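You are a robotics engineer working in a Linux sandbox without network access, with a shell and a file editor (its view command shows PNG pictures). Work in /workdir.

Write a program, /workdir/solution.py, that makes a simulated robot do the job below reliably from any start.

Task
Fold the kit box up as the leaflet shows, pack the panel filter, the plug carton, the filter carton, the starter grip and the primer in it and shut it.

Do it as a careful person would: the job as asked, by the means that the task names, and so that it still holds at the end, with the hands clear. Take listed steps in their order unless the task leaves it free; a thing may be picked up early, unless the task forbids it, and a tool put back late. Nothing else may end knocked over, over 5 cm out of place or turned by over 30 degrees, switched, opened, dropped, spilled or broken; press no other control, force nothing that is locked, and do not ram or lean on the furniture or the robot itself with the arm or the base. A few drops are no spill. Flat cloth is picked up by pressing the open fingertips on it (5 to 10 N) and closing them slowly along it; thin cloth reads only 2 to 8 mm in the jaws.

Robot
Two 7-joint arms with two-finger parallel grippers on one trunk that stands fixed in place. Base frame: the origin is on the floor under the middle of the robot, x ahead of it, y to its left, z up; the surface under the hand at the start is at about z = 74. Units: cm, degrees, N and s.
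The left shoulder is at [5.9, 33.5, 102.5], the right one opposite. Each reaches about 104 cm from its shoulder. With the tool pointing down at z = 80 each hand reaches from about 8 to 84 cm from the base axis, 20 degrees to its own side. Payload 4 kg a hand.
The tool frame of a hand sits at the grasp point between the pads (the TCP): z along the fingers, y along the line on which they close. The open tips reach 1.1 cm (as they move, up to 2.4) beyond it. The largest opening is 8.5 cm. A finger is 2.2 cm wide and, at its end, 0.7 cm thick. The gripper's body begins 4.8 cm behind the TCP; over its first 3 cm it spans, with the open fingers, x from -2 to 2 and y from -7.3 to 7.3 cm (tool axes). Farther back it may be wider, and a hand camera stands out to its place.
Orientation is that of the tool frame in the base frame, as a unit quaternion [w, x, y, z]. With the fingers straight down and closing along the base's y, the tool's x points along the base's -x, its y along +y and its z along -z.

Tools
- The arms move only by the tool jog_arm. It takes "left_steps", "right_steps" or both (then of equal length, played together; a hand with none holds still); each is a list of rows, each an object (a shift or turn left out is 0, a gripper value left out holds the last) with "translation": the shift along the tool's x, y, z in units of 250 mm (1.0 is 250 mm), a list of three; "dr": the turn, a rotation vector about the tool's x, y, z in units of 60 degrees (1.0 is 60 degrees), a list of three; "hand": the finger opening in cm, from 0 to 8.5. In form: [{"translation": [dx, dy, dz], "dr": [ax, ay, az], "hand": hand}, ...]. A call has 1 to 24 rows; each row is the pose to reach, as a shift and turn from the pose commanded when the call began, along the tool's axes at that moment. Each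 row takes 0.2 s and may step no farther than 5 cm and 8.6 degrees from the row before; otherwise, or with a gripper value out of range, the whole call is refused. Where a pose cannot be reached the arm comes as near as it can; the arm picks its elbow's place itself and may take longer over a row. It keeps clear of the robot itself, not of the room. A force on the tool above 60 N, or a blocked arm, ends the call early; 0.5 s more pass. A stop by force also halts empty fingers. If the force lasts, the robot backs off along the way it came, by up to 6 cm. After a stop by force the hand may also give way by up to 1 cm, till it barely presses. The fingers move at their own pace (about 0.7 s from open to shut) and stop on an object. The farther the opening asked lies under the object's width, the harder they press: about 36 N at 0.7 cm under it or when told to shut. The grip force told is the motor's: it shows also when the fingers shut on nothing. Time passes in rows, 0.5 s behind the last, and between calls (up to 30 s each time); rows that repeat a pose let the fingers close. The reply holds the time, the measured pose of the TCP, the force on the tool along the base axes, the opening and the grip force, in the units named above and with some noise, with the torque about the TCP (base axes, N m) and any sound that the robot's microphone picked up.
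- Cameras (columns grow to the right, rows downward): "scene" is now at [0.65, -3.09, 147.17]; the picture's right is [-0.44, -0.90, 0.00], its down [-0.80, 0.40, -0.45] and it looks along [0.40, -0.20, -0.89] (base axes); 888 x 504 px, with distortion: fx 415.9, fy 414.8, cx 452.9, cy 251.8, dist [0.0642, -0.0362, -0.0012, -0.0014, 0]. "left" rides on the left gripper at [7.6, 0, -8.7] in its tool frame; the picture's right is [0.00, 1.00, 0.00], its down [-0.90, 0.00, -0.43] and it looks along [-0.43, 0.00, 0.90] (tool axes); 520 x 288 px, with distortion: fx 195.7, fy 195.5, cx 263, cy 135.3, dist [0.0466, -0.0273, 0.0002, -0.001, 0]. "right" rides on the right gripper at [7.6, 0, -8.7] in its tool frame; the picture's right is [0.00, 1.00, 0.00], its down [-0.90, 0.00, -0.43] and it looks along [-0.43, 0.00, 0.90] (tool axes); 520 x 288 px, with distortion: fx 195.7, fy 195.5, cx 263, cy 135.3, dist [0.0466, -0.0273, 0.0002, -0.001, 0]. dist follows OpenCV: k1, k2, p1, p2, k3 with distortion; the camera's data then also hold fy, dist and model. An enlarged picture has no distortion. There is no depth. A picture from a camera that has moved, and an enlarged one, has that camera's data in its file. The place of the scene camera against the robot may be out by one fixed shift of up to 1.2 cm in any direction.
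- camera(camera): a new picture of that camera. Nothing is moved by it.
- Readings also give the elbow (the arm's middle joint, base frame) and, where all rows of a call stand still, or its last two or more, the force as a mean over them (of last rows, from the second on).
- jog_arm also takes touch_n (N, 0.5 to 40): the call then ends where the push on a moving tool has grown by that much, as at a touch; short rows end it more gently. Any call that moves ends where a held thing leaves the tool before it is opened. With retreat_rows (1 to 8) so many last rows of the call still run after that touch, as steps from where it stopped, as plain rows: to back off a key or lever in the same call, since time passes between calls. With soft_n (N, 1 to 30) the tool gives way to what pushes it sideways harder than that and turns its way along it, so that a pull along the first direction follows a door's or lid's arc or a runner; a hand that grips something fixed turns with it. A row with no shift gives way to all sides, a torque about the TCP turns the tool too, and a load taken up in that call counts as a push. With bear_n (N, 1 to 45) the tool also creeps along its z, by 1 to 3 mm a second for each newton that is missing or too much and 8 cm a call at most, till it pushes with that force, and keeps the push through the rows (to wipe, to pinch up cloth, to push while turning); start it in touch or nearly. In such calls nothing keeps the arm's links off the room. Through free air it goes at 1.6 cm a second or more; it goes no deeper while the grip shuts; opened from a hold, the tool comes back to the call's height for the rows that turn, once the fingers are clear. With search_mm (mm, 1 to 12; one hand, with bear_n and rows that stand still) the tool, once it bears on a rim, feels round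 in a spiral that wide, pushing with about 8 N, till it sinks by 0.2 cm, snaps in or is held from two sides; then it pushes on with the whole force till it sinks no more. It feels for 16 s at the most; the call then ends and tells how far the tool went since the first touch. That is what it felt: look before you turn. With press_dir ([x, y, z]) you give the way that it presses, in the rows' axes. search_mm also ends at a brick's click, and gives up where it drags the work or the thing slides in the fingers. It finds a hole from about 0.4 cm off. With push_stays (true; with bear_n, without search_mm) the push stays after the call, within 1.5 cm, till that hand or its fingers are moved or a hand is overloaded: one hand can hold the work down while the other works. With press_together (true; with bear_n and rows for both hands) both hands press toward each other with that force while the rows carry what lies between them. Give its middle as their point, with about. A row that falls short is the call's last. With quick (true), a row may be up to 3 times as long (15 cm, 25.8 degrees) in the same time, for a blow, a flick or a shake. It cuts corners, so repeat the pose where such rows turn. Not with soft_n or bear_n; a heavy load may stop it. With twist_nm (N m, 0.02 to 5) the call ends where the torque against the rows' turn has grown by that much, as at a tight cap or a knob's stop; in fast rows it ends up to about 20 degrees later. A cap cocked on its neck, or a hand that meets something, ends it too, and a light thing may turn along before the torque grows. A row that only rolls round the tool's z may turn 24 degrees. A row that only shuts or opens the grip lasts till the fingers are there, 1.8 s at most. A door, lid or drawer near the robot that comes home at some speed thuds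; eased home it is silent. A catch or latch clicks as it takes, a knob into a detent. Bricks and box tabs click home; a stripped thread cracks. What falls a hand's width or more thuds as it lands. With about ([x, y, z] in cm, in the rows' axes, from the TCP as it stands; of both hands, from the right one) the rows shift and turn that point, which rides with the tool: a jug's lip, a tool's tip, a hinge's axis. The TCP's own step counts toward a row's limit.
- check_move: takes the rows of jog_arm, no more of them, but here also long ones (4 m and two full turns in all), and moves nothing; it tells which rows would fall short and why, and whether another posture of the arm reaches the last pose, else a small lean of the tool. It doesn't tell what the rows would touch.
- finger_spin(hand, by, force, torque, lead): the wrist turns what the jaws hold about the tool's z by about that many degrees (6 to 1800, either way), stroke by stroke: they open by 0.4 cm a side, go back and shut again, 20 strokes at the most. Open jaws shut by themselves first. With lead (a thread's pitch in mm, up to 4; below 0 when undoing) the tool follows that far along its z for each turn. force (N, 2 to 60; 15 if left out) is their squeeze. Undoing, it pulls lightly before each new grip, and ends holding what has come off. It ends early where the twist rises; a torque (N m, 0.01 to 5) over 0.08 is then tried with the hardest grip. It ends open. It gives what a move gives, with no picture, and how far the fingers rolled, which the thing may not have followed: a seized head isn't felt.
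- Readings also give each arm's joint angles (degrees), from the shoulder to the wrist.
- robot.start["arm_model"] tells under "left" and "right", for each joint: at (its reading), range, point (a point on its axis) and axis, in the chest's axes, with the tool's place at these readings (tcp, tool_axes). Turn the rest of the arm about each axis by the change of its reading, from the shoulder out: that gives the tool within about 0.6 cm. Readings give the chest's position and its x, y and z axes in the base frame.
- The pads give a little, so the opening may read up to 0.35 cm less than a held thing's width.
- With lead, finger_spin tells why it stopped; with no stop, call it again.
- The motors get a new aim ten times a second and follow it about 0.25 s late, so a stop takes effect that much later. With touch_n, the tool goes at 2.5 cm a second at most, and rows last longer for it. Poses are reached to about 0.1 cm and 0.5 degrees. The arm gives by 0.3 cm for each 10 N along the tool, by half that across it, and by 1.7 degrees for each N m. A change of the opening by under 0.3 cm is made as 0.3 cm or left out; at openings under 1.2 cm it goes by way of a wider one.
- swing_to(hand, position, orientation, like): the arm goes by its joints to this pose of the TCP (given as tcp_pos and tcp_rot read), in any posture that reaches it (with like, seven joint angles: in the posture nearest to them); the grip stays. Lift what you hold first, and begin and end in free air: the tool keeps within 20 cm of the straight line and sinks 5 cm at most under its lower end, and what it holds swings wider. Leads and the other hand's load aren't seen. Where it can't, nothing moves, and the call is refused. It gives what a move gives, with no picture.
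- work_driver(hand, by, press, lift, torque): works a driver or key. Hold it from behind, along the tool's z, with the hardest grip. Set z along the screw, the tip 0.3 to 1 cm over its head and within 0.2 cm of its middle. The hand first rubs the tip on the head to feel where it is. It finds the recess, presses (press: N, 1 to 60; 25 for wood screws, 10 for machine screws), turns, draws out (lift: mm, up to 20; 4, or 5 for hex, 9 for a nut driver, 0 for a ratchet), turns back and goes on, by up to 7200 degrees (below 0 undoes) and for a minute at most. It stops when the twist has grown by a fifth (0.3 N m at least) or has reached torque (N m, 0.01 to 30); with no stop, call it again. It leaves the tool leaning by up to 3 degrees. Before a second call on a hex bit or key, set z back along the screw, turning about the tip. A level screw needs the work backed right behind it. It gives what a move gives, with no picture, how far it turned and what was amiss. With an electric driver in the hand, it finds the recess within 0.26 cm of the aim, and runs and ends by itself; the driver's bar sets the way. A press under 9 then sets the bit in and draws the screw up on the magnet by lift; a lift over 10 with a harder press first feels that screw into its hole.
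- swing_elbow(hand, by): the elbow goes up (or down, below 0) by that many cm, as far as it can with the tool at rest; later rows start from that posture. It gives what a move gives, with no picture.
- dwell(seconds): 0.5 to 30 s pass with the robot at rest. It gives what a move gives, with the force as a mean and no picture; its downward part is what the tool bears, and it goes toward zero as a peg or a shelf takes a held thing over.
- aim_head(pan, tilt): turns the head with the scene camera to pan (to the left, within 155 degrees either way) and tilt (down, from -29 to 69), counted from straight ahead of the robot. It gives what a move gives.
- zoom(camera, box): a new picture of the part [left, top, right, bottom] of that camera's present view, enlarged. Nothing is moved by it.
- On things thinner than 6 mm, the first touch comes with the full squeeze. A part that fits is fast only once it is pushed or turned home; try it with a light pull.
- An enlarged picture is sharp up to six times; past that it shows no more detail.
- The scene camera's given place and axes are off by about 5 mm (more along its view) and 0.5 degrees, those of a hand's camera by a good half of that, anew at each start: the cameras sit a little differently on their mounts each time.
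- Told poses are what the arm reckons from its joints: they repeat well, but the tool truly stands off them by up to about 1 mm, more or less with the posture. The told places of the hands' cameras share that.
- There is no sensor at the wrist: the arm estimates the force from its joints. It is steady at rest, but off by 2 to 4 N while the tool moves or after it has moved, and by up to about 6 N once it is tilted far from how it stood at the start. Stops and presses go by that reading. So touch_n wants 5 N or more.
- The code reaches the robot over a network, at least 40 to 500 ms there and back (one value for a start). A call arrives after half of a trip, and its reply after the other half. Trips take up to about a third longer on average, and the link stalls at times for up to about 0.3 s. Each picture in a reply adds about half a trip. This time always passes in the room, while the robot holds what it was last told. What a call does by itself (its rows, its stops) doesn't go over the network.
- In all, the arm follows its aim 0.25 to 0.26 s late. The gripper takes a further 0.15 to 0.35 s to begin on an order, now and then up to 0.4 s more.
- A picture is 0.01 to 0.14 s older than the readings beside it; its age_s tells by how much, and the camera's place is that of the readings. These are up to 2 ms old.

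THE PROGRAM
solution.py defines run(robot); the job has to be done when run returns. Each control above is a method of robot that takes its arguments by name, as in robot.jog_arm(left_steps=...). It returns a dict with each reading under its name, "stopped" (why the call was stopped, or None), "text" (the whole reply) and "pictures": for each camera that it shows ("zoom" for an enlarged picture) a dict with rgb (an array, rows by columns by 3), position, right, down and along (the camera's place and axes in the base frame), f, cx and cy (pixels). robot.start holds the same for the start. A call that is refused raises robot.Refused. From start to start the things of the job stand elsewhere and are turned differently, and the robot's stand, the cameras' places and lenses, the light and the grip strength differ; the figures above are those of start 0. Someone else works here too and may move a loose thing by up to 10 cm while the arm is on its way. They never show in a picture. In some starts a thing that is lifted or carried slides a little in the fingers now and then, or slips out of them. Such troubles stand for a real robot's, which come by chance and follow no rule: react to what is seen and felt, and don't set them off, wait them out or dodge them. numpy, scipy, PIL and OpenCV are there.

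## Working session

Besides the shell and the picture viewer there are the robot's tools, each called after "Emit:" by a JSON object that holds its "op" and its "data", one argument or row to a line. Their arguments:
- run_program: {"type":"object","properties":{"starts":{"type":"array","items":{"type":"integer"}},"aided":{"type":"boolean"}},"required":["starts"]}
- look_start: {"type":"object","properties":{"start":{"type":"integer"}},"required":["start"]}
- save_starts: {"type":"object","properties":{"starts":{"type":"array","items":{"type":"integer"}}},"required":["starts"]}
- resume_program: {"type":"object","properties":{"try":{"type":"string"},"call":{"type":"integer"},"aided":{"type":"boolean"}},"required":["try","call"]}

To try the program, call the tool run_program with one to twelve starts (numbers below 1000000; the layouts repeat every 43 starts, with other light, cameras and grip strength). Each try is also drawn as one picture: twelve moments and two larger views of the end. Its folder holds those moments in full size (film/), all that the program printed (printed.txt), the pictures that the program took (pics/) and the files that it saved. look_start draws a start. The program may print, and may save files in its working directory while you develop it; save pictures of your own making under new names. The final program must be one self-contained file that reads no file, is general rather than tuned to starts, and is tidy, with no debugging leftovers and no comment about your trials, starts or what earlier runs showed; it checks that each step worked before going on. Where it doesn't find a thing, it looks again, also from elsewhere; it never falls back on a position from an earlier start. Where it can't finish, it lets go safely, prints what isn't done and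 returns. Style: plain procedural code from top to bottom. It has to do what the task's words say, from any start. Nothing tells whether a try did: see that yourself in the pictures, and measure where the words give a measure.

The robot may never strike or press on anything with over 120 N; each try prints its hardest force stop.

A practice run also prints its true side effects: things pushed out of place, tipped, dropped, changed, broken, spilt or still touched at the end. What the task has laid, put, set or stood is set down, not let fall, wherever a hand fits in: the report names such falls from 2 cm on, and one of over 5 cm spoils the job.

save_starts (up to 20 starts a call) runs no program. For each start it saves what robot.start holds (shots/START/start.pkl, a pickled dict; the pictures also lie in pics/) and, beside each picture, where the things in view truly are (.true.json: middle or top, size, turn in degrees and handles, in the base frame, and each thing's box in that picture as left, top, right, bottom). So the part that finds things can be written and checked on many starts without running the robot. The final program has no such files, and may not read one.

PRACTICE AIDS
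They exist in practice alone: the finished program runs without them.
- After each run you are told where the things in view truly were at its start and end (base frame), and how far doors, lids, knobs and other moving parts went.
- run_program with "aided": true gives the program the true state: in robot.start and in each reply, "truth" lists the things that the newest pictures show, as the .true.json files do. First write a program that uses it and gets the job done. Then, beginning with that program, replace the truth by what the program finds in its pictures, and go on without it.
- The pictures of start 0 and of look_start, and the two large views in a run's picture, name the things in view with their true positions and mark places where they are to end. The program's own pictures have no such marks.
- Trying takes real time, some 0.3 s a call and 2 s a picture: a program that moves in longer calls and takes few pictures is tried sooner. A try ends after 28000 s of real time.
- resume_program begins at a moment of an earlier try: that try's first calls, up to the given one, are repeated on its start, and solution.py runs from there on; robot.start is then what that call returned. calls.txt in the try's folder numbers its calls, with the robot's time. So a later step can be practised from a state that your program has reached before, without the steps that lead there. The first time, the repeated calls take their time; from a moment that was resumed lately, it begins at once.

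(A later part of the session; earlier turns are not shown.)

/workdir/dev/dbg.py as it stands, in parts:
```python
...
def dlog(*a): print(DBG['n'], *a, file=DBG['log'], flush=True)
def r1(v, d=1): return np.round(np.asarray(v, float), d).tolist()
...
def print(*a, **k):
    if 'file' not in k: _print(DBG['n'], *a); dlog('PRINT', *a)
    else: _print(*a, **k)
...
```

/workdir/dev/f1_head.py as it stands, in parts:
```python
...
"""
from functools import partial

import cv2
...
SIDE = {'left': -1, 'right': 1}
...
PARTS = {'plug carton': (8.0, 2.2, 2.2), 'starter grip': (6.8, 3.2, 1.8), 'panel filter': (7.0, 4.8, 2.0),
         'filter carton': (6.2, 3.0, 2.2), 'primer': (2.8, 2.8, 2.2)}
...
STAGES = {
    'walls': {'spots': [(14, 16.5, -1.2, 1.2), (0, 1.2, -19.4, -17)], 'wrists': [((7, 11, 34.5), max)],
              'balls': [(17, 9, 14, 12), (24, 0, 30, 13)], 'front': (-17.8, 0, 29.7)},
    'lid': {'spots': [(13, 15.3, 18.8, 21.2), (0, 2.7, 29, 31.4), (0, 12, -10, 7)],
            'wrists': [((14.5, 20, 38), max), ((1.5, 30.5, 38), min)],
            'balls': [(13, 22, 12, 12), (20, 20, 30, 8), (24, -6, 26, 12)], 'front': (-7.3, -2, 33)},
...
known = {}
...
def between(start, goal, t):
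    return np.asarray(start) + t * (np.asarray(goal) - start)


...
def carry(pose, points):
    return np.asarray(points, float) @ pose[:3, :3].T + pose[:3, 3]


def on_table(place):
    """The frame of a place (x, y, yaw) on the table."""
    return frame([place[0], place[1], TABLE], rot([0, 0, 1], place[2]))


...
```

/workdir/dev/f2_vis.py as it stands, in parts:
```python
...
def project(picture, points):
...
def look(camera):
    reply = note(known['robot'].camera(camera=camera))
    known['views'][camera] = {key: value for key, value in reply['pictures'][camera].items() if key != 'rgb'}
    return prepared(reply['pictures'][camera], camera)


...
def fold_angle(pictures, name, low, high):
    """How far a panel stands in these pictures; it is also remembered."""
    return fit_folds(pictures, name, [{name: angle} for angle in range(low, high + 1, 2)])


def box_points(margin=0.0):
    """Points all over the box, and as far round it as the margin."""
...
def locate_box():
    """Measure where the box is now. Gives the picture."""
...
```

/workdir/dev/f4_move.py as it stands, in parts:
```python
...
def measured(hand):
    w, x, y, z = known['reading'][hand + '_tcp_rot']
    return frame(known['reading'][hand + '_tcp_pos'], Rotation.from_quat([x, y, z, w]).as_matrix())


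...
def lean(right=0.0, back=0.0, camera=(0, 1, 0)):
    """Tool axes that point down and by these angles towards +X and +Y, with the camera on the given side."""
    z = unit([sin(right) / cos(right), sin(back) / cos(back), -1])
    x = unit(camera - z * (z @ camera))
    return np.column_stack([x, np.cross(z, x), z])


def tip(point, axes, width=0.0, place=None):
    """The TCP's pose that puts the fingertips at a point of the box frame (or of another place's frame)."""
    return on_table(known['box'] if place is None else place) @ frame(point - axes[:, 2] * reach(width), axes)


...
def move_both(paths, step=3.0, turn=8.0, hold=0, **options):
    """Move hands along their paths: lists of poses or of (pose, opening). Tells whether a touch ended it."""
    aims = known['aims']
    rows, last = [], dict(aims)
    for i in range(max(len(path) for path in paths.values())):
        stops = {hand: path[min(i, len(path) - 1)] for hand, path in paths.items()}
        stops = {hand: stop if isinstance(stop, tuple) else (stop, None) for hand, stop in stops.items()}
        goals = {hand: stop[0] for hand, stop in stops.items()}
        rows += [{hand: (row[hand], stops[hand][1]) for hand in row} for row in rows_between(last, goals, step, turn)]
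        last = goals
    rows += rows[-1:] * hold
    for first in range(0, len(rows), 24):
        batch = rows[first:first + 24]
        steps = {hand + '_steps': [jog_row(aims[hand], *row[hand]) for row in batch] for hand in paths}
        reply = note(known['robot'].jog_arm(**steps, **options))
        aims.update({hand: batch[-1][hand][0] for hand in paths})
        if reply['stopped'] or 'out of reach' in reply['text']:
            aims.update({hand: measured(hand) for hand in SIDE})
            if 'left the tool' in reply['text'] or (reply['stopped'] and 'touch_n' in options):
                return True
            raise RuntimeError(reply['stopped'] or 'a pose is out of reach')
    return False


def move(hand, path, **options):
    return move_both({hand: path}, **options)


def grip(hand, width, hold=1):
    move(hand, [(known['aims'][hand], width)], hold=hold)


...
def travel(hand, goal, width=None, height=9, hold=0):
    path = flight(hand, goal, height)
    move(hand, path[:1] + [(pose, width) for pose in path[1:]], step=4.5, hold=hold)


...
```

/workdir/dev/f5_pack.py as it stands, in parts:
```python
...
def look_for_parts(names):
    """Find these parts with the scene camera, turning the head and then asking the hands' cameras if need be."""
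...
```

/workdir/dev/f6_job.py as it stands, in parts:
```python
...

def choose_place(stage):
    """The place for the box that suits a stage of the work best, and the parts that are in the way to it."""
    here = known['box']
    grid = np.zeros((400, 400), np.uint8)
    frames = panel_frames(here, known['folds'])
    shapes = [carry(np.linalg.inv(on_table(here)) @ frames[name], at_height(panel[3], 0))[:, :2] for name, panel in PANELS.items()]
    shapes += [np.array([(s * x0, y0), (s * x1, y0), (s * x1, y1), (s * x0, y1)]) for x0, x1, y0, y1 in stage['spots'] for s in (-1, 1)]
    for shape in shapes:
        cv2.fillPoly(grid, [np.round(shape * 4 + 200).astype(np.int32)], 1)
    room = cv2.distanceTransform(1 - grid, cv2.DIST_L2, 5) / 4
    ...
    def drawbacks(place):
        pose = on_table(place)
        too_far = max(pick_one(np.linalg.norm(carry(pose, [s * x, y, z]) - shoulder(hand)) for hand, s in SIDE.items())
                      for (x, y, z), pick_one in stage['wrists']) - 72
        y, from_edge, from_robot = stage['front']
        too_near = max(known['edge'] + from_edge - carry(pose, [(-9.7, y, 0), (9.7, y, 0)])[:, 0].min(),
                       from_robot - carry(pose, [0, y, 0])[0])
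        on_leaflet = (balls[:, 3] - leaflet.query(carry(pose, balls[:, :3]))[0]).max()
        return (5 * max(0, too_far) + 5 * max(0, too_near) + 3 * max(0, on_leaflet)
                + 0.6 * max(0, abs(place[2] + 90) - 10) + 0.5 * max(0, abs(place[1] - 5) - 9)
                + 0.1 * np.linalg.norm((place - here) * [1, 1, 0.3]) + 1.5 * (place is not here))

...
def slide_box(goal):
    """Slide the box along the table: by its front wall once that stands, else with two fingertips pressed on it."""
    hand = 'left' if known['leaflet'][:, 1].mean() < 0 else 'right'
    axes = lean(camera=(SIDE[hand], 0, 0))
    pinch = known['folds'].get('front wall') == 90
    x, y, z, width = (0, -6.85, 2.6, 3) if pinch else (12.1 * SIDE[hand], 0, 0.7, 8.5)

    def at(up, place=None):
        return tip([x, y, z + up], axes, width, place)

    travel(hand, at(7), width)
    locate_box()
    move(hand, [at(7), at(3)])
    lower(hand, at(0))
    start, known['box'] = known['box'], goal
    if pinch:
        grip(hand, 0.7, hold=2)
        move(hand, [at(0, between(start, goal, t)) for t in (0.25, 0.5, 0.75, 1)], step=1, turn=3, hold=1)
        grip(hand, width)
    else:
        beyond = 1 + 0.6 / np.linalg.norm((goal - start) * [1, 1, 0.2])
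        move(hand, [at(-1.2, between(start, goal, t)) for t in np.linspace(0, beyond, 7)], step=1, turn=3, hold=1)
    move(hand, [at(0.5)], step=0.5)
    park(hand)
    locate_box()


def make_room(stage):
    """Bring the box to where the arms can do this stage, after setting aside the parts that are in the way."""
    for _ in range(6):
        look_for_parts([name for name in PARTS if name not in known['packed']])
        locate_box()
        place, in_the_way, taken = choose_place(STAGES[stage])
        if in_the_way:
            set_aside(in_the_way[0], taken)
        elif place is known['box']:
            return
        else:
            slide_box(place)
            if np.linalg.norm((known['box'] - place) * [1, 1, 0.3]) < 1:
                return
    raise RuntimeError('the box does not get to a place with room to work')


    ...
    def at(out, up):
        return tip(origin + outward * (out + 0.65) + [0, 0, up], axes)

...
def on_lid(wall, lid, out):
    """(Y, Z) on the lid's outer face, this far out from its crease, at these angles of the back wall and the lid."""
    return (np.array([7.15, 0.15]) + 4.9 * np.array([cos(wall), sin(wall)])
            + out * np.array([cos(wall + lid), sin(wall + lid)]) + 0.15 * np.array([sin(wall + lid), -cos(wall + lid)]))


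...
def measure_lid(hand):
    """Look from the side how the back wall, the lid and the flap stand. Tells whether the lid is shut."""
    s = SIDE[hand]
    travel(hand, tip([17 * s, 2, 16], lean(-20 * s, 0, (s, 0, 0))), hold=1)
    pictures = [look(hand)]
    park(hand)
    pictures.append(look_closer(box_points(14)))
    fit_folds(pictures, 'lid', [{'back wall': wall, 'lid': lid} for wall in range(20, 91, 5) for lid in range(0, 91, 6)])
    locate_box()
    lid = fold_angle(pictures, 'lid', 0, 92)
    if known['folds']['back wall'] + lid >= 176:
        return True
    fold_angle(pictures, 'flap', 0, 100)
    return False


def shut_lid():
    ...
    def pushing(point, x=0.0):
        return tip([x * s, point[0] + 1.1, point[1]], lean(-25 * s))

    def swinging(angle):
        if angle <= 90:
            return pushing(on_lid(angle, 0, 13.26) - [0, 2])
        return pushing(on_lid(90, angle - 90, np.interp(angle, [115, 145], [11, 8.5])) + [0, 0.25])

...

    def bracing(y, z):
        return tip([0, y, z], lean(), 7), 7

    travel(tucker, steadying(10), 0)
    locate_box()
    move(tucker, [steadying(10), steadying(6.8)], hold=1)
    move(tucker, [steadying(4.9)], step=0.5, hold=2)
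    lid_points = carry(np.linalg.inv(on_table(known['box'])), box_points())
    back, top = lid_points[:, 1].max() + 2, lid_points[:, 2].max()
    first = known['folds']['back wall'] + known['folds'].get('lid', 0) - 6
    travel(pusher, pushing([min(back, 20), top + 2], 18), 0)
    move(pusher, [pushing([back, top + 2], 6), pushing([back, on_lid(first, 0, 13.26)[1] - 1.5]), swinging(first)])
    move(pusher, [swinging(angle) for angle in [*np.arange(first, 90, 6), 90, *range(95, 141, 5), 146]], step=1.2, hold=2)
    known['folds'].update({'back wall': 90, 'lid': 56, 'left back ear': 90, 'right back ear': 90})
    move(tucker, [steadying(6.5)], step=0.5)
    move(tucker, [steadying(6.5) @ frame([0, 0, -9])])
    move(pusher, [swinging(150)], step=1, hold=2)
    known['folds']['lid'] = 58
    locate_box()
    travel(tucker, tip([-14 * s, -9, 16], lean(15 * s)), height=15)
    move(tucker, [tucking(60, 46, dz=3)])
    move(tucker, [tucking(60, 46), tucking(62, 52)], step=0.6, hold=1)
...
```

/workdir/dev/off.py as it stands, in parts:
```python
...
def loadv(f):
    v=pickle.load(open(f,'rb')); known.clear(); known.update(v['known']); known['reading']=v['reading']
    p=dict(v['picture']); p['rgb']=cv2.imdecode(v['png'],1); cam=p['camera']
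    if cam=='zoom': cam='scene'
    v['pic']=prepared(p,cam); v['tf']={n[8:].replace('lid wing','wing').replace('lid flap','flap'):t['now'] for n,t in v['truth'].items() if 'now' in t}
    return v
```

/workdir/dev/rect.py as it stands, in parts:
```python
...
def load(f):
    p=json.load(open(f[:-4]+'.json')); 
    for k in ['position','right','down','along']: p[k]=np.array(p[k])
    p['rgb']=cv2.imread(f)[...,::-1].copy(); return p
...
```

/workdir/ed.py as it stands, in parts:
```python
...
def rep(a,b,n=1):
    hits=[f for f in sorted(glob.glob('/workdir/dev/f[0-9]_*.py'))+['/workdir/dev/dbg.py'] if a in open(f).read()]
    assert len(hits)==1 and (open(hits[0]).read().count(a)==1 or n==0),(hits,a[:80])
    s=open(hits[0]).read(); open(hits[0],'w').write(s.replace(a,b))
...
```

View /workdir/runs/046_start13/film.png

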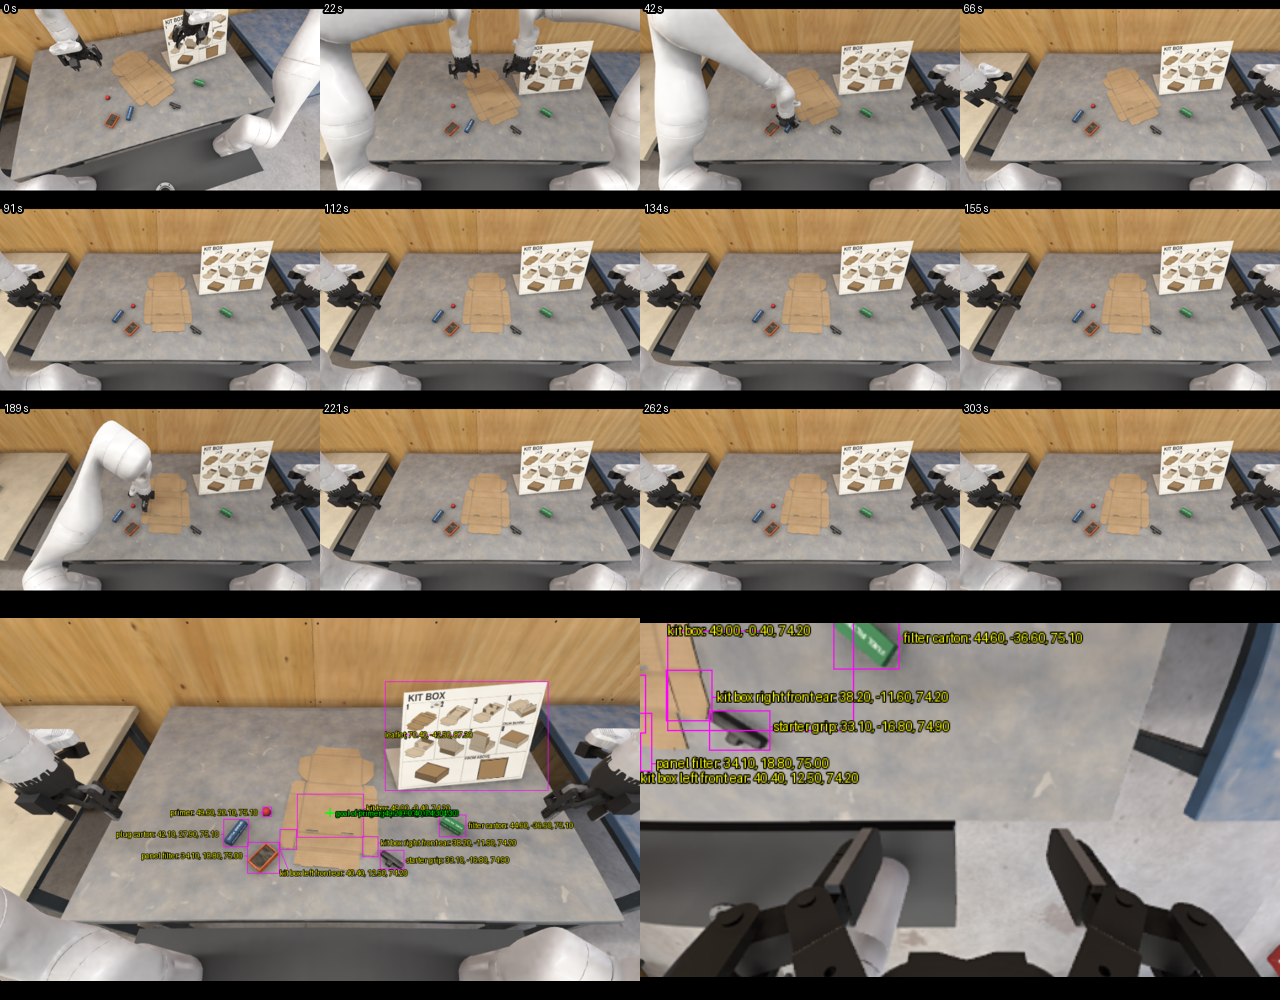

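```bash
cd /workdir; ./lg 046_start3 146 192; grep -n "^150\|^ *150" -A3 runs/046_start3/calls.txt | cut -c1-300
```

```text
146 LOC [52.2, 1.9, -102.6] err[0, -0, 0.1] yaw0.4 | rbe=81 rs=77 rfe=84 lbe=81 fw=25 ls=76 lfe=81 iw=71
146 ANG front wall 24 true 24.8 scene:[24]
147    . roll_front_wall/travel l[0.1, -10.3, 9.1] F[-2, 1, 3] w8.47/0 r[2.6, 3, 0.9] F[-1, 5, 25] w0/25
148    . fold_front_wall/roll_front_wall l[0.1, -9.8, 3.1] F[-1, 1, 4] w8.47/0 r[2.6, 3, 0.9] F[-0, 5, 25] w0/25
149    . fold_front_wall/roll_front_wall l[0.1, -4.2, 6.9] F[-2, -9, -1] w8.56/2 r[2.6, 3, 0.9] F[-1, 7, 26] w0/25
150   TXT stopped in row 15 (left hand): the held thing left the tool; the commanded pose is now the measured one
150    . fold_front_wall/roll_front_wall l[0, -5.9, 5.6] F[-0, -2, 3] w3.4/0 r[2.6, 3.1, 1] F[1, 1, 2] w0/28
151    . fold_front_wall/roll_front_wall l[0.1, -4.8, 5.2] F[-4, 3, 31] w3.64/9 r[2.7, 3.3, 0.9] F[1, 4, 2] w0/28
152    . fold_front_wall/roll_front_wall l[0, -4.8, 4.5] F[-2, 1, 32] w3.92/16 r[2.6, 3, 1] F[2, 0, 3] w0/25
153    . fold_front_wall/roll_front_wall l[0.1, -5.1, 4.7] F[-3, 4, 41] w3.04/32 r[2.6, 3, 1] F[1, 1, 2] w0/25
154    . fold_front_wall/roll_front_wall l[0.1, -5.2, 4.7] F[-4, 11, 41] w2.95/30 r[2.6, 3, 1] F[1, 1, 2] w0/25
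155    . fold_front_wall/press_tabs_home r[6, -7, 6.8] F[-0, 1, 2] w0/28
156    . fold_front_wall/press_tabs_home r[6, -6.8, 6.2] F[3, -2, 16] w0/29
157    . fold_front_wall/press_tabs_home r[6, -6.8, 6.2] F[4, -5, 28] w0/28
158    . fold_front_wall/press_tabs_home r[6, -6.7, 6.2] F[7, -8, 37] w0/28
159    . fold_front_wall/press_tabs_home r[6, -6.7, 6.2] F[8, -9, 43] w0/28
160    . fold_front_wall/press_tabs_home r[6, -6.7, 6.2] F[10, -10, 48] w0/28
161    . fold_front_wall/press_tabs_home r[6, -6.7, 6.7] F[-1, 1, 0] w0/28
162    . fold_front_wall/grip l[0, -7, 2.8] F[1, -1, 7] w3.89/0 r[6, -6.7, 6.7] F[-1, 1, 1] w0/28
163    . fold_front_wall/park l[-24.1, -6, 15.6] F[-2, 1, 1] w3.48/0 r[23.9, -5.9, 15.6] F[-0, 1, 1] w0/28
163 PRINT Trouble on the way to roll the front wall in: the tabs have not clicked home.
164    . let_go/park l[-40.9, -28.8, 23.8] F[-2, -0, 3] w3.48/0
165    . let_go/park r[52.9, -7.9, 23.7] F[0, 0, 2] w0/28
165 === STEP 3 roll the front wall in t=303
166    fit 0.18
168    fit 0.69
168 LOC [59, 0.8, -103] err[-0.7, 0.2, -0] yaw0 | 
169    . hold/travel r[2.4, 2.9, 9.8] F[0, 2, 1] w0/28
170 LOC [59.8, 0.6, -103] err[0.1, -0, -0] yaw0 | rbe=80 rs=81 rfe=84 iw=78 lbe=81 fw=35 wt=4 ls=79
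171    . fold_front_wall/hold r[2.5, 2.9, 1.4] F[2, 2, 2] w0/28
172    . fold_front_wall/hold r[2.4, 2.8, 0.9] F[5, -2, 16] w0/25
173    . fold_front_wall/hold r[2.4, 2.8, 0.9] F[2, 3, 21] w0/25
174    . fold_front_wall/hold r[2.4, 2.8, 0.9] F[2, 3, 25] w0/25
175 LOC [59.7, 0.6, -103] err[0, 0, 0.1] yaw0 | rbe=80 rs=81 rfe=84 lbe=81 fw=35 ls=79 iw=78 wt=4
175 ANG front wall 32 true 34.8 scene:[32]
176    . roll_front_wall/travel l[0.1, -10.4, 9.1] F[-1, -0, 3] w8.52/0 r[2.5, 2.9, 0.9] F[2, 3, 25] w0/25
177    . fold_front_wall/roll_front_wall l[0, -10, 3] F[-2, -0, 3] w8.52/0 r[2.5, 2.9, 0.9] F[2, 3, 25] w0/25
178    . fold_front_wall/roll_front_wall l[0.1, -4.2, 6.9] F[-2, -7, -0] w8.56/0 r[2.5, 2.9, 0.9] F[2, 4, 25] w0/25
179    . fold_front_wall/roll_front_wall l[0.1, -6.1, 5.4] F[-2, -5, 1] w3.55/2 r[2.5, 2.9, 0.9] F[2, 4, 25] w0/25
180    . fold_front_wall/roll_front_wall l[0.1, -5.4, 4.8] F[-2, -4, 19] w3.67/5 r[2.5, 2.9, 0.9] F[2, 4, 24] w0/26
181    . fold_front_wall/roll_front_wall l[0.1, -5.5, 3.8] F[-2, -4, 19] w3.76/8 r[2.5, 2.9, 0.9] F[2, 4, 25] w0/25
182    . fold_front_wall/roll_front_wall l[0.1, -6.1, 3.7] F[-4, -2, 22] w2.35/17 r[2.5, 2.9, 0.9] F[2, 4, 24] w0/26
183    . fold_front_wall/roll_front_wall l[0.1, -6.3, 3.6] F[-2, 1, 22] w1.96/27 r[2.5, 2.9, 0.9] F[2, 4, 25] w0/25
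184    . fold_front_wall/press_tabs_home r[6.1, -7, 6.8] F[-0, -0, 1] w0/29
185    . fold_front_wall/press_tabs_home r[6, -6.9, 6.1] F[2, -1, 11] w0/28
186    . fold_front_wall/press_tabs_home r[6, -6.9, 6] F[4, -5, 22] w0/28
187   TXT stopped in row 5 (left hand): the held thing left the tool; the commanded pose is now the measured one
187    . fold_front_wall/press_tabs_home r[6, -6.8, 6.1] F[2, 0, 5] w0/25
188   TXT heard: click, click
188    . fold_front_wall/press_tabs_home r[6, -6.6, 5.9] F[8, -8, 34] w0/25
189    . fold_front_wall/press_tabs_home r[5.9, -6.6, 6.7] F[0, 1, 1] w0/28
190    . fold_front_wall/grip l[0, -7, 2.3] F[0, 0, 4] w3.48/0 r[5.9, -6.6, 6.6] F[0, 1, 1] w0/28
191    . fold_front_wall/park l[-24.1, -6, 15.7] F[-2, 1, 4] w3.48/0 r[23.9, -5.9, 15.5] F[0, 1, 1] w0/28
191 === STEP 4 fold the back wall t=354
192    . look_for_parts/park l[-40.2, -36.6, 23.7] F[-1, 1, 2] w3.48/0 r[53.4, -15, 23.5] F[-0, 2, -1] w0/28
150:150 271.2 s jog_arm
151-151 273.1 s jog_arm
152-152 275.4 s jog_arm
153-153 277.4 s jog_arm
```

```bash
cd /workdir; cat ed.py; python3 - <<'E'
from ed import *
rep('''from functools import partial
''','''import re
from functools import partial
''')
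rep('''        if reply['stopped'] or 'out of reach' in reply['text']:
            aims.update({hand: measured(hand) for hand in SIDE})
            if 'left the tool' in reply['text'] or (reply['stopped'] and 'touch_n' in options):
                return True
            raise RuntimeError(reply['stopped'] or 'a pose is out of reach')
    return False
''','''        if reply['stopped'] or 'out of reach' in reply['text']:
            resting = {hand: [aims[hand]] for hand in SIDE if hand not in paths}
            aims.update({hand: measured(hand) for hand in SIDE})
            lost = re.search(r'row (\\d+).*left the tool', reply['text'])
            if lost and not known['carried']:
                # Only card has slid off a finger: the other hand presses again, and the move goes on.
                if resting:
                    move_both(resting, step=0.6, hold=1)
                rest = rows[min(first + int(lost[1]), len(rows) - 1):]
                return move_both({hand: [row[hand] for row in rest] for hand in paths}, step, turn, **options)
            if lost or (reply['stopped'] and 'touch_n' in options):
                return True
            raise RuntimeError(reply['stopped'] or 'a pose is out of reach')
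    return False
''')
rep('''def choose_place(stage):
    """The place for the box that suits a stage of the work best, and the parts that are in the way to it."""''',
'''def choose_place(stage, bother):
    """The best place for the box in a stage of the work, if it is worth the bother, and the parts in the way to it."""''')
rep("+ 1.5 * (place is not here))","+ bother * (place is not here))")
rep('''    for _ in range(6):
        look_for_parts([name for name in PARTS if name not in known['packed']])
        locate_box()
        place, in_the_way, taken = choose_place(STAGES[stage])''','''    bother = 1.5
    for _ in range(9):
        look_for_parts([name for name in PARTS if name not in known['packed']])
        locate_box()
        place, in_the_way, taken = choose_place(STAGES[stage], bother)''')
rep('''            slide_box(place)
            if np.linalg.norm((known['box'] - place) * [1, 1, 0.3]) < 1:
                return
''','''            slide_box(place)
            bother *= 1.7
''')
rep('''        move(hand, [at(-1.2, between(start, goal, t)) for t''','''        move(hand, [at(-2.2, between(start, goal, t)) for t''')
rep('''    lid = fold_angle(pictures, 'lid', 0, 92)
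    if known['folds']['back wall'] + lid >= 176:''','''    lid = fold_angle(pictures, 'lid', 0, 98)
    if known['folds']['back wall'] + lid >= 173:''')
rep('''    lid_points = carry(np.linalg.inv(on_table(known['box'])), box_points())
    back, top = lid_points[:, 1].max() + 2, lid_points[:, 2].max()
    first = known['folds']['back wall'] + known['folds'].get('lid', 0) - 6
    travel(pusher, pushing([min(back, 20), top + 2], 18), 0)
    move(pusher, [pushing([back, top + 2], 6), pushing([back, on_lid(first, 0, 13.26)[1] - 1.5]), swinging(first)])
    move(pusher, [swinging(angle) for angle in [*np.arange(first, 90, 6), 90, *range(95, 141, 5), 146]], step=1.2, hold=2)
''','''    first = min(known['folds']['back wall'] + known['folds'].get('lid', 0), 140) - 6
    if first < 95:
        _, back, top = carry(np.linalg.inv(on_table(known['box'])), box_points()).max(0) + 2
        travel(pusher, pushing([min(back, 20), top], 18), 0)
        move(pusher, [pushing([back, top], 6), pushing([back, on_lid(first, 0, 13.26)[1] - 1.5]), swinging(first)])
    else:
        travel(pusher, swinging(first - 5), 0)
    angles = [*np.arange(first, 90, 6), 90, *range(95, 141, 5), 146]
    move(pusher, [swinging(angle) for angle in angles if angle >= first], step=1.2, hold=2)
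''')
E
sed -i 's/wrap(.choose_place., lambda r, st: /wrap("choose_place", lambda r, st, b: /' dev/dbg.py
./mk from=046_start13:45:1 stop=2 tries=1
```

```text
import glob,re,sys
def rep(a,b,n=1):
    hits=[f for f in sorted(glob.glob('/workdir/dev/f[0-9]_*.py'))+['/workdir/dev/dbg.py'] if a in open(f).read()]
    assert len(hits)==1 and (open(hits[0]).read().count(a)==1 or n==0),(hits,a[:80])
    s=open(hits[0]).read(); open(hits[0],'w').write(s.replace(a,b))
def fn(name,new):
    "replace a whole top-level function (new may hold several, or be empty)"
    for f in sorted(glob.glob('/workdir/dev/f[0-9]_*.py')):
        s=open(f).read(); m=re.search(r'^def %s\(.*?(?=\n\n\n|\n*\Z)'%name,s,re.S|re.M)
        if m:
            open(f,'w').write(s[:m.start()]+new.strip('\n')+s[m.end():] if new else s[:m.start()]+s[m.end()+3:]); return
    raise SystemExit('no '+name)
```

Emit:
{"op": "resume_program", "data": {
  "try": "046_start13",
  "call": 45,
  "aided": true
}}

```text
start 13: the program ran to its end; ended at 270 s after 101 calls; force stops 0; side effects: none; picture: runs/047_start13/film.png
truly, at the start (base frame, cm): kit box middle [56.0, -5.2, 74.1], turned -66.0 degrees; panel filter middle [34.1, 18.8, 75.0], turned -38.0 degrees; kit box inside top [56.1, -5.1, 74.3], turned -66.0 degrees; plug carton middle [35.8, 8.9, 75.1], turned 156.0 degrees; filter carton middle [44.6, -36.6, 75.1], turned 49.0 degrees; starter grip middle [33.1, -16.8, 74.9], turned -129.0 degrees; primer middle [49.6, 20.1, 75.1], turned -178.0 degrees; kit box left back ear middle [59.8, 9.7, 74.1], turned to 0.0 degrees (shut 90.0, open 0.0); kit box left side middle [51.0, 5.8, 74.1], turned to 0.0 degrees (shut 90.0, open 0.0); kit box right front ear middle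 [52.1, -20.3, 74.1], turned to -0.0 degrees (shut 90.0, open 0.0); kit box left lid wing middle [68.8, 12.7, 74.1], turned to 0.0 degrees (shut 90.0, open 0.0); kit box left front ear middle [42.1, 1.8, 74.1], turned to -0.0 degrees (shut 90.0, open 0.0); kit box inner wall middle [42.2, -11.4, 74.1], turned to -0.0 degrees (shut 90.0, open 0.0); kit box wall top middle [44.7, -10.3, 74.1], turned to -0.0 degrees (shut 90.0, open 0.0); kit box right side middle [61.0, -16.3, 74.1], turned to 0.0 degrees (shut 90.0, open 0.0); kit box front wall middle [47.2, -9.2, 74.1], turned to -0.0 degrees (shut 90.0, open 0.0)
truly, at the end (base frame, cm): kit box middle [49.5, -0.1, 74.2], turned -92.0 degrees; panel filter middle [34.1, 18.8, 75.0], turned -38.0 degrees; kit box inside top [49.6, -0.1, 74.3], turned -92.0 degrees; plug carton middle [42.1, 27.9, 75.1], turned 155.0 degrees; filter carton middle [44.6, -36.6, 75.1], turned 49.0 degrees; starter grip middle [33.1, -16.8, 74.9], turned -129.0 degrees; primer middle [49.6, 20.1, 75.1], turned -178.0 degrees; kit box right front ear middle [39.7, -11.2, 76.3], turned to -30.4 degrees (shut 90.0, open 0.0); kit box left front ear middle [40.6, 11.8, 76.3], turned to -29.2 degrees (shut 90.0, open 0.0); kit box right side middle [49.0, -10.1, 76.6], turned to 80.9 degrees (shut 90.0, open 0.0); kit box left side middle [49.9, 10.0, 76.6], turned to 80.6 degrees (shut 90.0, open 0.0); kit box right back ear middle [58.2, -11.8, 76.3], turned to -30.6 degrees (shut 90.0, open 0.0); kit box left back ear middle [59.1, 10.9, 76.3], turned to -29.3 degrees (shut 90.0, open 0.0); kit box front wall middle [39.8, 0.3, 74.2], turned to 0.0 degrees (shut 90.0, open 0.0); kit box wall top middle [37.0, 0.5, 74.2], turned to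 -0.0 degrees (shut 90.0, open 0.0); kit box inner wall middle [34.3, 0.6, 74.2], turned to -0.0 degrees (shut 90.0, open 0.0)
truly, parts that move: kit box left back ear turns from 90 (shut) to 0 (open) degrees: 0 at the start, -38.8 to 0.1 on the way, -29.3 at the end; kit box left side turns from 90 (shut) to 0 (open) degrees: 0 at the start, 0 to 150.3 on the way, 80.6 at the end; kit box right front ear turns from 90 (shut) to 0 (open) degrees: -0 at the start, -40.8 to -0 on the way, -30.4 at the end; kit box left lid wing turns from 90 (shut) to 0 (open) degrees: 0 at the start, 0 to 0 on the way, 0 at the end; kit box left front ear turns from 90 (shut) to 0 (open) degrees: -0 at the start, -38.8 to 0.4 on the way, -29.2 at the end; kit box inner wall turns from 90 (shut) to 0 (open) degrees: -0 at the start, -0 to -0 on the way, -0 at the end; kit box wall top turns from 90 (shut) to 0 (open) degrees: -0 at the start, -0 to -0 on the way, -0 at the end; kit box right side turns from 90 (shut) to 0 (open) degrees: 0 at the start, 0 to 150.9 on the way, 80.9 at the end
146 The kit box is folded, packed and shut.
146 end t=270
```

```bash
cd /workdir; ./lg 047 45 75 | grep -v PART
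```

```text
45 === STEP 1 fold the sides up t=87
46    . look_for_parts/park l[-49.7, -16.7, 25] F[3, 0, -0] w8.48/0 r[46.2, -18.3, 25] F[-1, 1, -1] w8.52/0
48 LOC [50.6, -1.5, -89] err[0.2, 0, 0.1] yaw-0 | 
48 PLACE [50.6, -1.5, -89] -> [47, 0, -105] [] edge 18.5
49    . slide_box/travel l[-12.1, 0, 7.5] F[1, 0, 0] w8.48/0
50 LOC [50.6, -1.5, -89] err[0.2, 0, 0.1] yaw-0 | 
51    . make_room/slide_box l[-12.1, 0, 3.6] F[3, -0, 0] w8.48/0
52    . slide_box/lower l[-12.1, 0, 0.6] F[2, -1, -0] w8.48/0
53    . make_room/slide_box l[-11.6, 0.6, 0.1] F[9, 2, 27] w8.8/3
54   TXT stopped in row 6 (left hand): the held thing left the tool; the commanded pose is now the measured one
54    . make_room/slide_box l[-12.1, -0, 1] F[1, 1, -2] w8.48/0
55    . make_room/slide_box r[50, -1.1, 25] F[-1, 1, -1] w8.52/0
56    . make_room/slide_box l[-12.1, 0, 1.2] F[1, 1, -2] w8.48/0
57    . slide_box/park l[-24, -6, 17] F[3, -1, -0] w8.48/0
58    fit 0.12
60 LOC [49.9, -0.6, -91.7] err[0.1, -0, -0] yaw0.3 | 
61    . look_for_parts/park l[-48.1, -18.5, 25] F[3, -1, -2] w8.48/0 r[47.9, -15.5, 25] F[-0, 1, -1] w8.52/0
63 LOC [49.9, -0.6, -91.8] err[0.1, -0, -0] yaw0.2 | 
63 PLACE [49.9, -0.6, -91.8] -> [47, 0, -105] [] edge 18.5
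64    . slide_box/travel l[-12.1, 0, 7.6] F[1, -1, -0] w8.48/0
65 LOC [49.9, -0.6, -91.7] err[0.1, -0, -0] yaw0.3 | 
66    . make_room/slide_box l[-12.1, -0, 3.6] F[1, 0, 1] w8.48/0
67    . slide_box/lower l[-12.1, 0, 0.6] F[2, 0, 1] w8.48/0
68    . make_room/slide_box l[-11.7, 0.3, 0.1] F[5, -2, 30] w8.8/2
69   TXT stopped in row 6 (left hand): the held thing left the tool; the commanded pose is now the measured one
69    . make_room/slide_box l[-12.2, -0, 1] F[3, 0, 0] w8.48/0
70    . make_room/slide_box r[50, -1.1, 25] F[1, 2, -1] w8.52/0
71    . make_room/slide_box l[-12, -0, 1.2] F[2, -1, -0] w8.48/0
72    . slide_box/park l[-24, -6, 17] F[2, -1, 0] w8.48/0
73    fit 0.12
75 LOC [49.9, -0.3, -92.1] err[0.2, 0, -0] yaw-0.1 | 
```

```bash
cd /workdir; cat > dev/c1.py <<'E'
def custom():
    hand='left'; axes = lean(camera=(-1, 0, 0)); x,y,z,width=(-12.1,0,0.7,8.5)
    def at(up, place=None): return tip([x, y, z + up], axes, width, place)
    start=known['box'].copy(); goal=np.array([47,0,-105.])
    for t in np.linspace(0,1,7):
        move(hand,[at(-2.2,between(start,goal,t))],step=1,turn=3,hold=2)
        m=measured(hand); a=known['aims'][hand]
        dlog('YAW',r1(np.degrees(np.arctan2(m[1,1],m[0,1]))),r1(np.degrees(np.arctan2(a[1,1],a[0,1]))),'tilt',r1(m[:3,2],3),known['reading']['left_moment'],known['reading']['left_joint angles'])
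        look('left')
E
./mk from=047_start13:52:1 with=dev/c1.py; cat runs/047_start13/calls.txt | sed -n 50,56p
```

```text
50 96.6 s zoom
51 98.3 s jog_arm
52 100.5 s jog_arm
53 103.3 s jog_arm
54 105.1 s jog_arm
55 106.3 s jog_arm
56 107.4 s jog_arm
```

Emit:
{"op": "resume_program", "data": {
  "try": "047_start13",
  "call": 52,
  "aided": true
}}

```text
start 13: the program ran to its end; ended at 115 s after 14 calls; force stops 0; side effects: kit box left side is still touched; picture: runs/048_start13/film.png
truly, at the start (base frame, cm): kit box middle [56.0, -5.2, 74.1], turned -66.0 degrees; panel filter middle [34.1, 18.8, 75.0], turned -38.0 degrees; kit box inside top [56.1, -5.1, 74.3], turned -66.0 degrees; plug carton middle [35.8, 8.9, 75.1], turned 156.0 degrees; filter carton middle [44.6, -36.6, 75.1], turned 49.0 degrees; starter grip middle [33.1, -16.8, 74.9], turned -129.0 degrees; primer middle [49.6, 20.1, 75.1], turned -178.0 degrees; kit box left back ear middle [59.8, 9.7, 74.1], turned to 0.0 degrees (shut 90.0, open 0.0); kit box left side middle [51.0, 5.8, 74.1], turned to 0.0 degrees (shut 90.0, open 0.0); kit box right front ear middle [52.1, -20.3, 74.1], turned to -0.0 degrees (shut 90.0, open 0.0); kit box left lid wing middle [68.8, 12.7, 74.1], turned to 0.0 degrees (shut 90.0, open 0.0); kit box left front ear middle [42.1, 1.8, 74.1], turned to -0.0 degrees (shut 90.0, open 0.0); kit box inner wall middle [42.2, -11.4, 74.1], turned to -0.0 degrees (shut 90.0, open 0.0); kit box wall top middle [44.7, -10.3, 74.1], turned to -0.0 degrees (shut 90.0, open 0.0); kit box right side middle [61.0, -16.3, 74.1], turned to 0.0 degrees (shut 90.0, open 0.0); kit box front wall middle [47.2, -9.2, 74.1], turned to -0.0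 degrees (shut 90.0, open 0.0)
truly, at the end (base frame, cm): kit box middle [50.2, -1.3, 74.1], turned -90.0 degrees; panel filter middle [34.1, 18.8, 75.0], turned -38.0 degrees; kit box inside top [50.3, -1.3, 74.3], turned -90.0 degrees; plug carton middle [42.1, 27.9, 75.1], turned 155.0 degrees; filter carton middle [44.6, -36.6, 75.1], turned 49.0 degrees; starter grip middle [33.1, -16.8, 74.9], turned -129.0 degrees; primer middle [49.6, 20.1, 75.1], turned -178.0 degrees; kit box left side middle [50.2, 10.8, 74.1], turned to -0.0 degrees (shut 90.0, open 0.0); kit box left back ear middle [59.8, 10.7, 74.2], turned to 0.1 degrees (shut 90.0, open 0.0); kit box left front ear middle [40.5, 10.8, 74.2], turned to 0.2 degrees (shut 90.0, open 0.0); kit box back wall middle [59.8, -1.4, 74.2], turned to 0.0 degrees (shut 90.0, open 0.0); kit box front wall middle [40.5, -1.3, 74.2], turned to 0.0 degrees (shut 90.0, open 0.0); kit box wall top middle [37.8, -1.2, 74.2], turned to -0.0 degrees (shut 90.0, open 0.0); kit box left lid wing middle [69.3, 9.6, 74.2], turned to 0.0 degrees (shut 90.0, open 0.0); kit box inner wall middle [35.0, -1.2, 74.2], turned to -0.0 degrees (shut 90.0, open 0.0); kit box lid middle [68.9, -1.4, 74.2], turned to -0.0 degrees (shut 90.0, open 0.0)
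truly, parts that move: kit box left back ear turns from 90 (shut) to 0 (open) degrees: 0 at the start, 0 to 0.1 on the way, 0.1 at the end; kit box left side turns from 90 (shut) to 0 (open) degrees: 0 at the start, 0 to 0 on the way, -0 at the end; kit box right front ear turns from 90 (shut) to 0 (open) degrees: -0 at the start, -0 to -0 on the way, 0 at the end; kit box left lid wing turns from 90 (shut) to 0 (open) degrees: 0 at the start, 0 to 0 on the way, 0 at the end; kit box left front ear turns from 90 (shut) to 0 (open) degrees: -0 at the start, -0 to 0.2 on the way, 0.2 at the end; kit box inner wall turns from 90 (shut) to 0 (open) degrees: -0 at the start, -0 to -0 on the way, -0 at the end; kit box wall top turns from 90 (shut) to 0 (open) degrees: -0 at the start, -0 to -0 on the way, -0 at the end; kit box right side turns from 90 (shut) to 0 (open) degrees: 0 at the start, 0 to 0 on the way, 0 at the end
66 end t=114
```

```bash
cd /workdir; ./lg 048 all; ls runs/048_start13/pics | tail -20
```

```text
53    . run/custom l[-11.7, 0.6, 0.2] F[6, -1, 29] w8.76/2
53 YAW -14 -15 tilt [0.009, -0.011, -1] [0.51, 0.02, 0.69] [34.4, 47, 13.8, 97.2, -17.4, 37.3, -87]
55    . run/custom l[-11.7, 0.6, 0.2] F[6, -1, 29] w8.76/4
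55 YAW -14.1 -15 tilt [0.009, -0.011, -1] [0.52, 0.04, 0.68] [34.4, 47, 13.8, 97.2, -17.4, 37.3, -86.9]
57    . run/custom l[-11.7, 0.6, 0.2] F[6, -1, 29] w8.76/3
57 YAW -14.1 -15 tilt [0.009, -0.011, -1] [0.51, 0.02, 0.67] [34.4, 47, 13.8, 97.2, -17.4, 37.3, -86.9]
59    . run/custom l[-11.7, 0.6, 0.2] F[6, -1, 29] w8.76/3
59 YAW -14.1 -15 tilt [0.009, -0.011, -1] [0.53, 0.02, 0.67] [34.4, 47, 13.8, 97.2, -17.4, 37.3, -86.9]
61    . run/custom l[-11.7, 0.6, 0.2] F[6, -1, 29] w8.76/3
61 YAW -14.1 -15 tilt [0.009, -0.011, -1] [0.51, 0.02, 0.65] [34.4, 47, 13.8, 97.2, -17.4, 37.3, -86.9]
63    . run/custom l[-11.7, 0.6, 0.2] F[6, -1, 29] w8.76/3
63 YAW -14.1 -15 tilt [0.009, -0.011, -1] [0.5, 0.02, 0.63] [34.4, 47, 13.8, 97.2, -17.4, 37.3, -86.9]
65    . run/custom l[-11.7, 0.6, 0.2] F[6, -1, 29] w8.76/3
65 YAW -14.1 -15 tilt [0.009, -0.011, -1] [0.54, 0.03, 0.63] [34.4, 47, 13.8, 97.2, -17.4, 37.3, -86.9]
66 PRINT end t=114
072_left.json
072_left.png
075_left.json
075_left.png
077_left.json
077_left.png
079_left.json
079_left.png
082_left.json
082_left.png
084_left.json
084_left.png
086_left.json
086_left.png
```

```bash
cd /workdir; python3 - <<'E'
import json,glob,numpy as np
for s in range(20):
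    L=None;B=None
    for f in glob.glob(f'shots/{s}/**/*.true.json',recursive=True):
        for t in (lambda d: d if isinstance(d,list) else d.get('things',d))(json.load(open(f))):
            if isinstance(t,dict) and t.get('name')=='leaflet': L=t
            if isinstance(t,dict) and t.get('name')=='kit box': B=t
    if L:
        print(s,{k:v for k,v in L.items() if k in('centre','size','yaw')}, B and B['centre'])
E
python3 - <<'E'
import pickle,numpy as np
for r in ('046_start13','046_start0','046_start3'):
    l=pickle.load(open(f'/workdir/runs/{r}/states.pkl','rb'))['leaflet'][1:]
    f=l[l[:,2]<74.1]; print(r,f[0],f[-1],l.min(0),l.max(0))
E
```

```text
046_start13 [ 64. -65.  74.] [ 59.5 -23.5  74. ] [ 59.5 -65.   74. ] [ 83.68461357 -21.36552383 103.        ]
046_start0 [ 84.  -45.5  74. ] [ 80.  -35.5  74. ] [ 80.  -45.5  74. ] [102.38383848 -28.14646461 103.        ]
046_start3 [ 88.  -44.5  74. ] [ 84.  -29.5  74. ] [ 84.  -44.5  74. ] [107.1314518  -24.39827952 103.        ]
```

```bash
cd /workdir; ls shots | head -30 | tr '\n' ' '; ls shots/13 shots/13/pics; python3 - <<'E'
import json,glob
f=glob.glob('shots/13/**/*scene*.true.json',recursive=True)[0]
d=json.load(open(f)); print(type(d)); print(str(d)[:600])
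E
cat tmp/t6.py | head -30
```

```text
0 1 10 11 12 13 14 15 16 17 18 19 2 3 4 5 6 7 8 9 shots/13:
pics
start.pkl

shots/13/pics:
000_left.json
000_left.png
000_left.true.json
000_right.json
000_right.png
000_right.true.json
000_scene.json
000_scene.png
000_scene.true.json
<class 'dict'>
{'time_s': 0.0, 'things': [{'name': 'kit box', 'centre': [56.0, -5.2, 74.1], 'size': [19.3, 14.3, 0.3], 'yaw': -66.0, 'tilt': 0, 'foot_top_z': [74.0, 74.3], 'box': [355, 160, 459, 242]}, {'name': 'panel filter', 'centre': [34.1, 18.8, 75.0], 'size': [7.0, 4.8, 2.0], 'yaw': -38.0, 'tilt': 0, 'foot_top_z': [74.0, 76.0], 'box': [289, 289, 332, 332]}, {'name': 'kit box inside', 'top': [56.1, -5.1, 74.3], 'size': [16.6, 10.6], 'yaw': -66.0}, {'name': 'plug carton', 'centre': [35.8, 8.9, 75.1], 'size': [8.0, 2.2, 2.2], 'yaw': 156.0, 'tilt': 0, 'foot_top_z': [74.0, 76.2], 'box': [349, 269, 372, 311]}
# part finder on all saved samples
exec(open('/workdir/dev/off.py').read())
import os
names=[n for n in PARTS if len(sys.argv)<2 or any(a in n for a in sys.argv[1].split(','))]
def samples():
    for s in range(20):
        fresh(); known['box']=np.array([200,0,0.]); f=glob.glob(f'/workdir/shots/{s}/pics/*scene.png')[0]
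        p=fake(loadpic(f),'scene'); p['hidden'][:]=False
        st=pickle.load(open(f'/workdir/shots/{s}/start.pkl','rb')); known['reading']=st; p=prepared(loadpic(f),'scene')
        t=json.load(open(f[:-4]+'.true.json')); t=t if isinstance(t,list) else t.get('things',t)
        yield f'shot{s}',p,{x['name']:x for x in t},False
    seen=set()
    for f in sorted(glob.glob('/workdir/runs/*/v*_parts.pkl')):
        v=loadv(f); key=(f.split('_start')[1].split('/')[0],v['pic']['camera'],tuple(np.round(v['pic']['eye']/2)),tuple(np.round(v['pic']['along'],1)),len(known['packed']))
        if key in seen or not v['truth']: continue
        seen.add(key); yield f[14:-10],v['pic'],v['truth'],True
stat={}
for tag,p,tr,cal in samples():
    for n in names:
        t=tr.get(n); r=find_part(p,n); cam='scene' if p['camera']=='scene' else 'hand'
        if t is None:
            if r is not None and cal: print(tag,n,'FALSE?',r.round(1))
            continue
        pts=project(p,carry(on_table([*t['centre'][:2],t['yaw']]),np.vstack(part_pieces(n)))); vis=sample(p['hidden'],pts,1).max()==0
        if r is None:
            if vis: print(tag,cam,n,'miss',t['centre'],pts.mean(0).round()); stat.setdefault((n,cam,'miss'),[]).append(1)
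            continue
        e=np.linalg.norm(r[:2]-t['centre'][:2]); a=0 if n=='primer' else abs((r[2]-t['yaw']+90)%180-90)
        if cal: stat.setdefault((n,cam,'e'),[]).append(e); stat.setdefault((n,cam,'a'),[]).append(a)
        if e>(0.5 if cal else 2.6) or a>7: print(tag,cam,n,'err',round(e,2),round(a,1),'vis',vis)
```

```bash
cd /workdir; cat > tmp/t7.py <<'E'
# overlay leaflet points on the overview picture of runs
exec(open('/workdir/dev/off.py').read())
ims=[]
for r in sys.argv[1:]:
    d=glob.glob(f'/workdir/runs/{r}*')[0]
    f=sorted(glob.glob(d+'/v*_parts.pkl'))[0]; v=loadv(f); p=v['pic']
    l=pickle.load(open(d+'/states.pkl','rb'))['leaflet'][1:]
    im=cv2.cvtColor(p['rgb'],cv2.COLOR_RGB2BGR).copy()
    for q in project(p,l): cv2.circle(im,(int(q[0]),int(q[1])),0,(0,0,255),-1)
    print(r,v['truth'].get('leaflet'))
    ims.append(im[:300,300:])
cv2.imwrite('/workdir/tmp/o.png',np.vstack([np.hstack(ims[i:i+2]+[ims[0]*0]*(2-len(ims[i:i+2]))) for i in range(0,len(ims),2)]))
E
python3 tmp/t7.py 046_start0 046_start3 046_start13 038_start6
```

```text
046_start0 None
046_start3 None
046_start13 {'name': 'leaflet', 'centre': [70.4, -42.5, 87.3], 'size': [42.0, 19.3, 26.5], 'yaw': -84.0, 'tilt': 0, 'foot_top_z': [74.0, 100.5]}Traceback (most recent call last):
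  File "/workdir/tmp/t7.py", line 6, in <module>
    f=sorted(glob.glob(d+'/v*_parts.pkl'))[0]; v=loadv(f); p=v['pic']
      ~~~~~~~~~~~~~~~~~~~~~~~~~~~~~~~~~~~~^^^
IndexError: list index out of range
```

View /workdir/tmp/o.png

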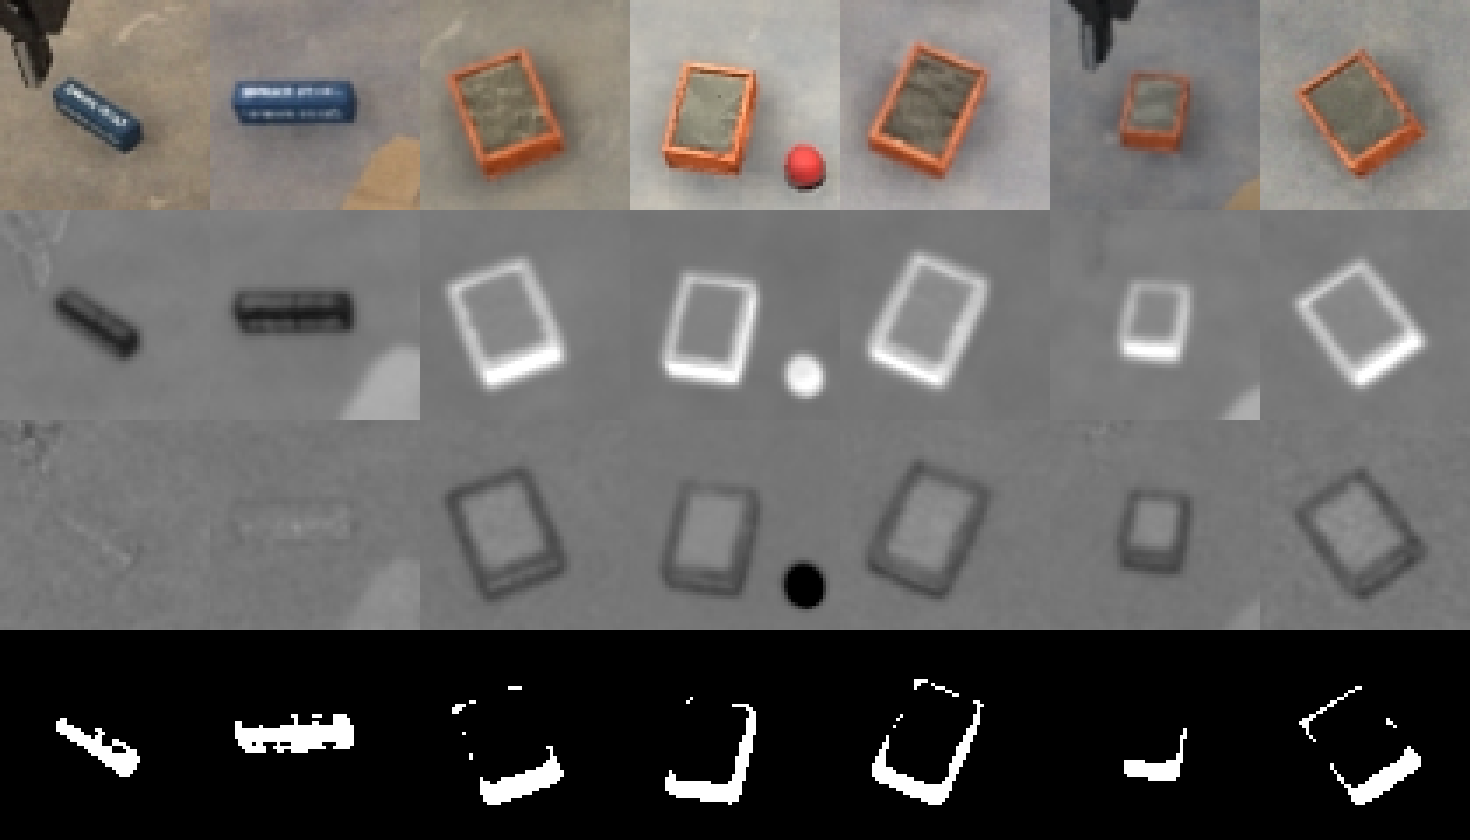

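```bash
cd /workdir; python3 tmp/t7.py 046_start0 046_start3 046_start13
```

```text
046_start0 None
046_start3 None
046_start13 {'name': 'leaflet', 'centre': [70.4, -42.5, 87.3], 'size': [42.0, 19.3, 26.5], 'yaw': -84.0, 'tilt': 0, 'foot_top_z': [74.0, 100.5]}
```

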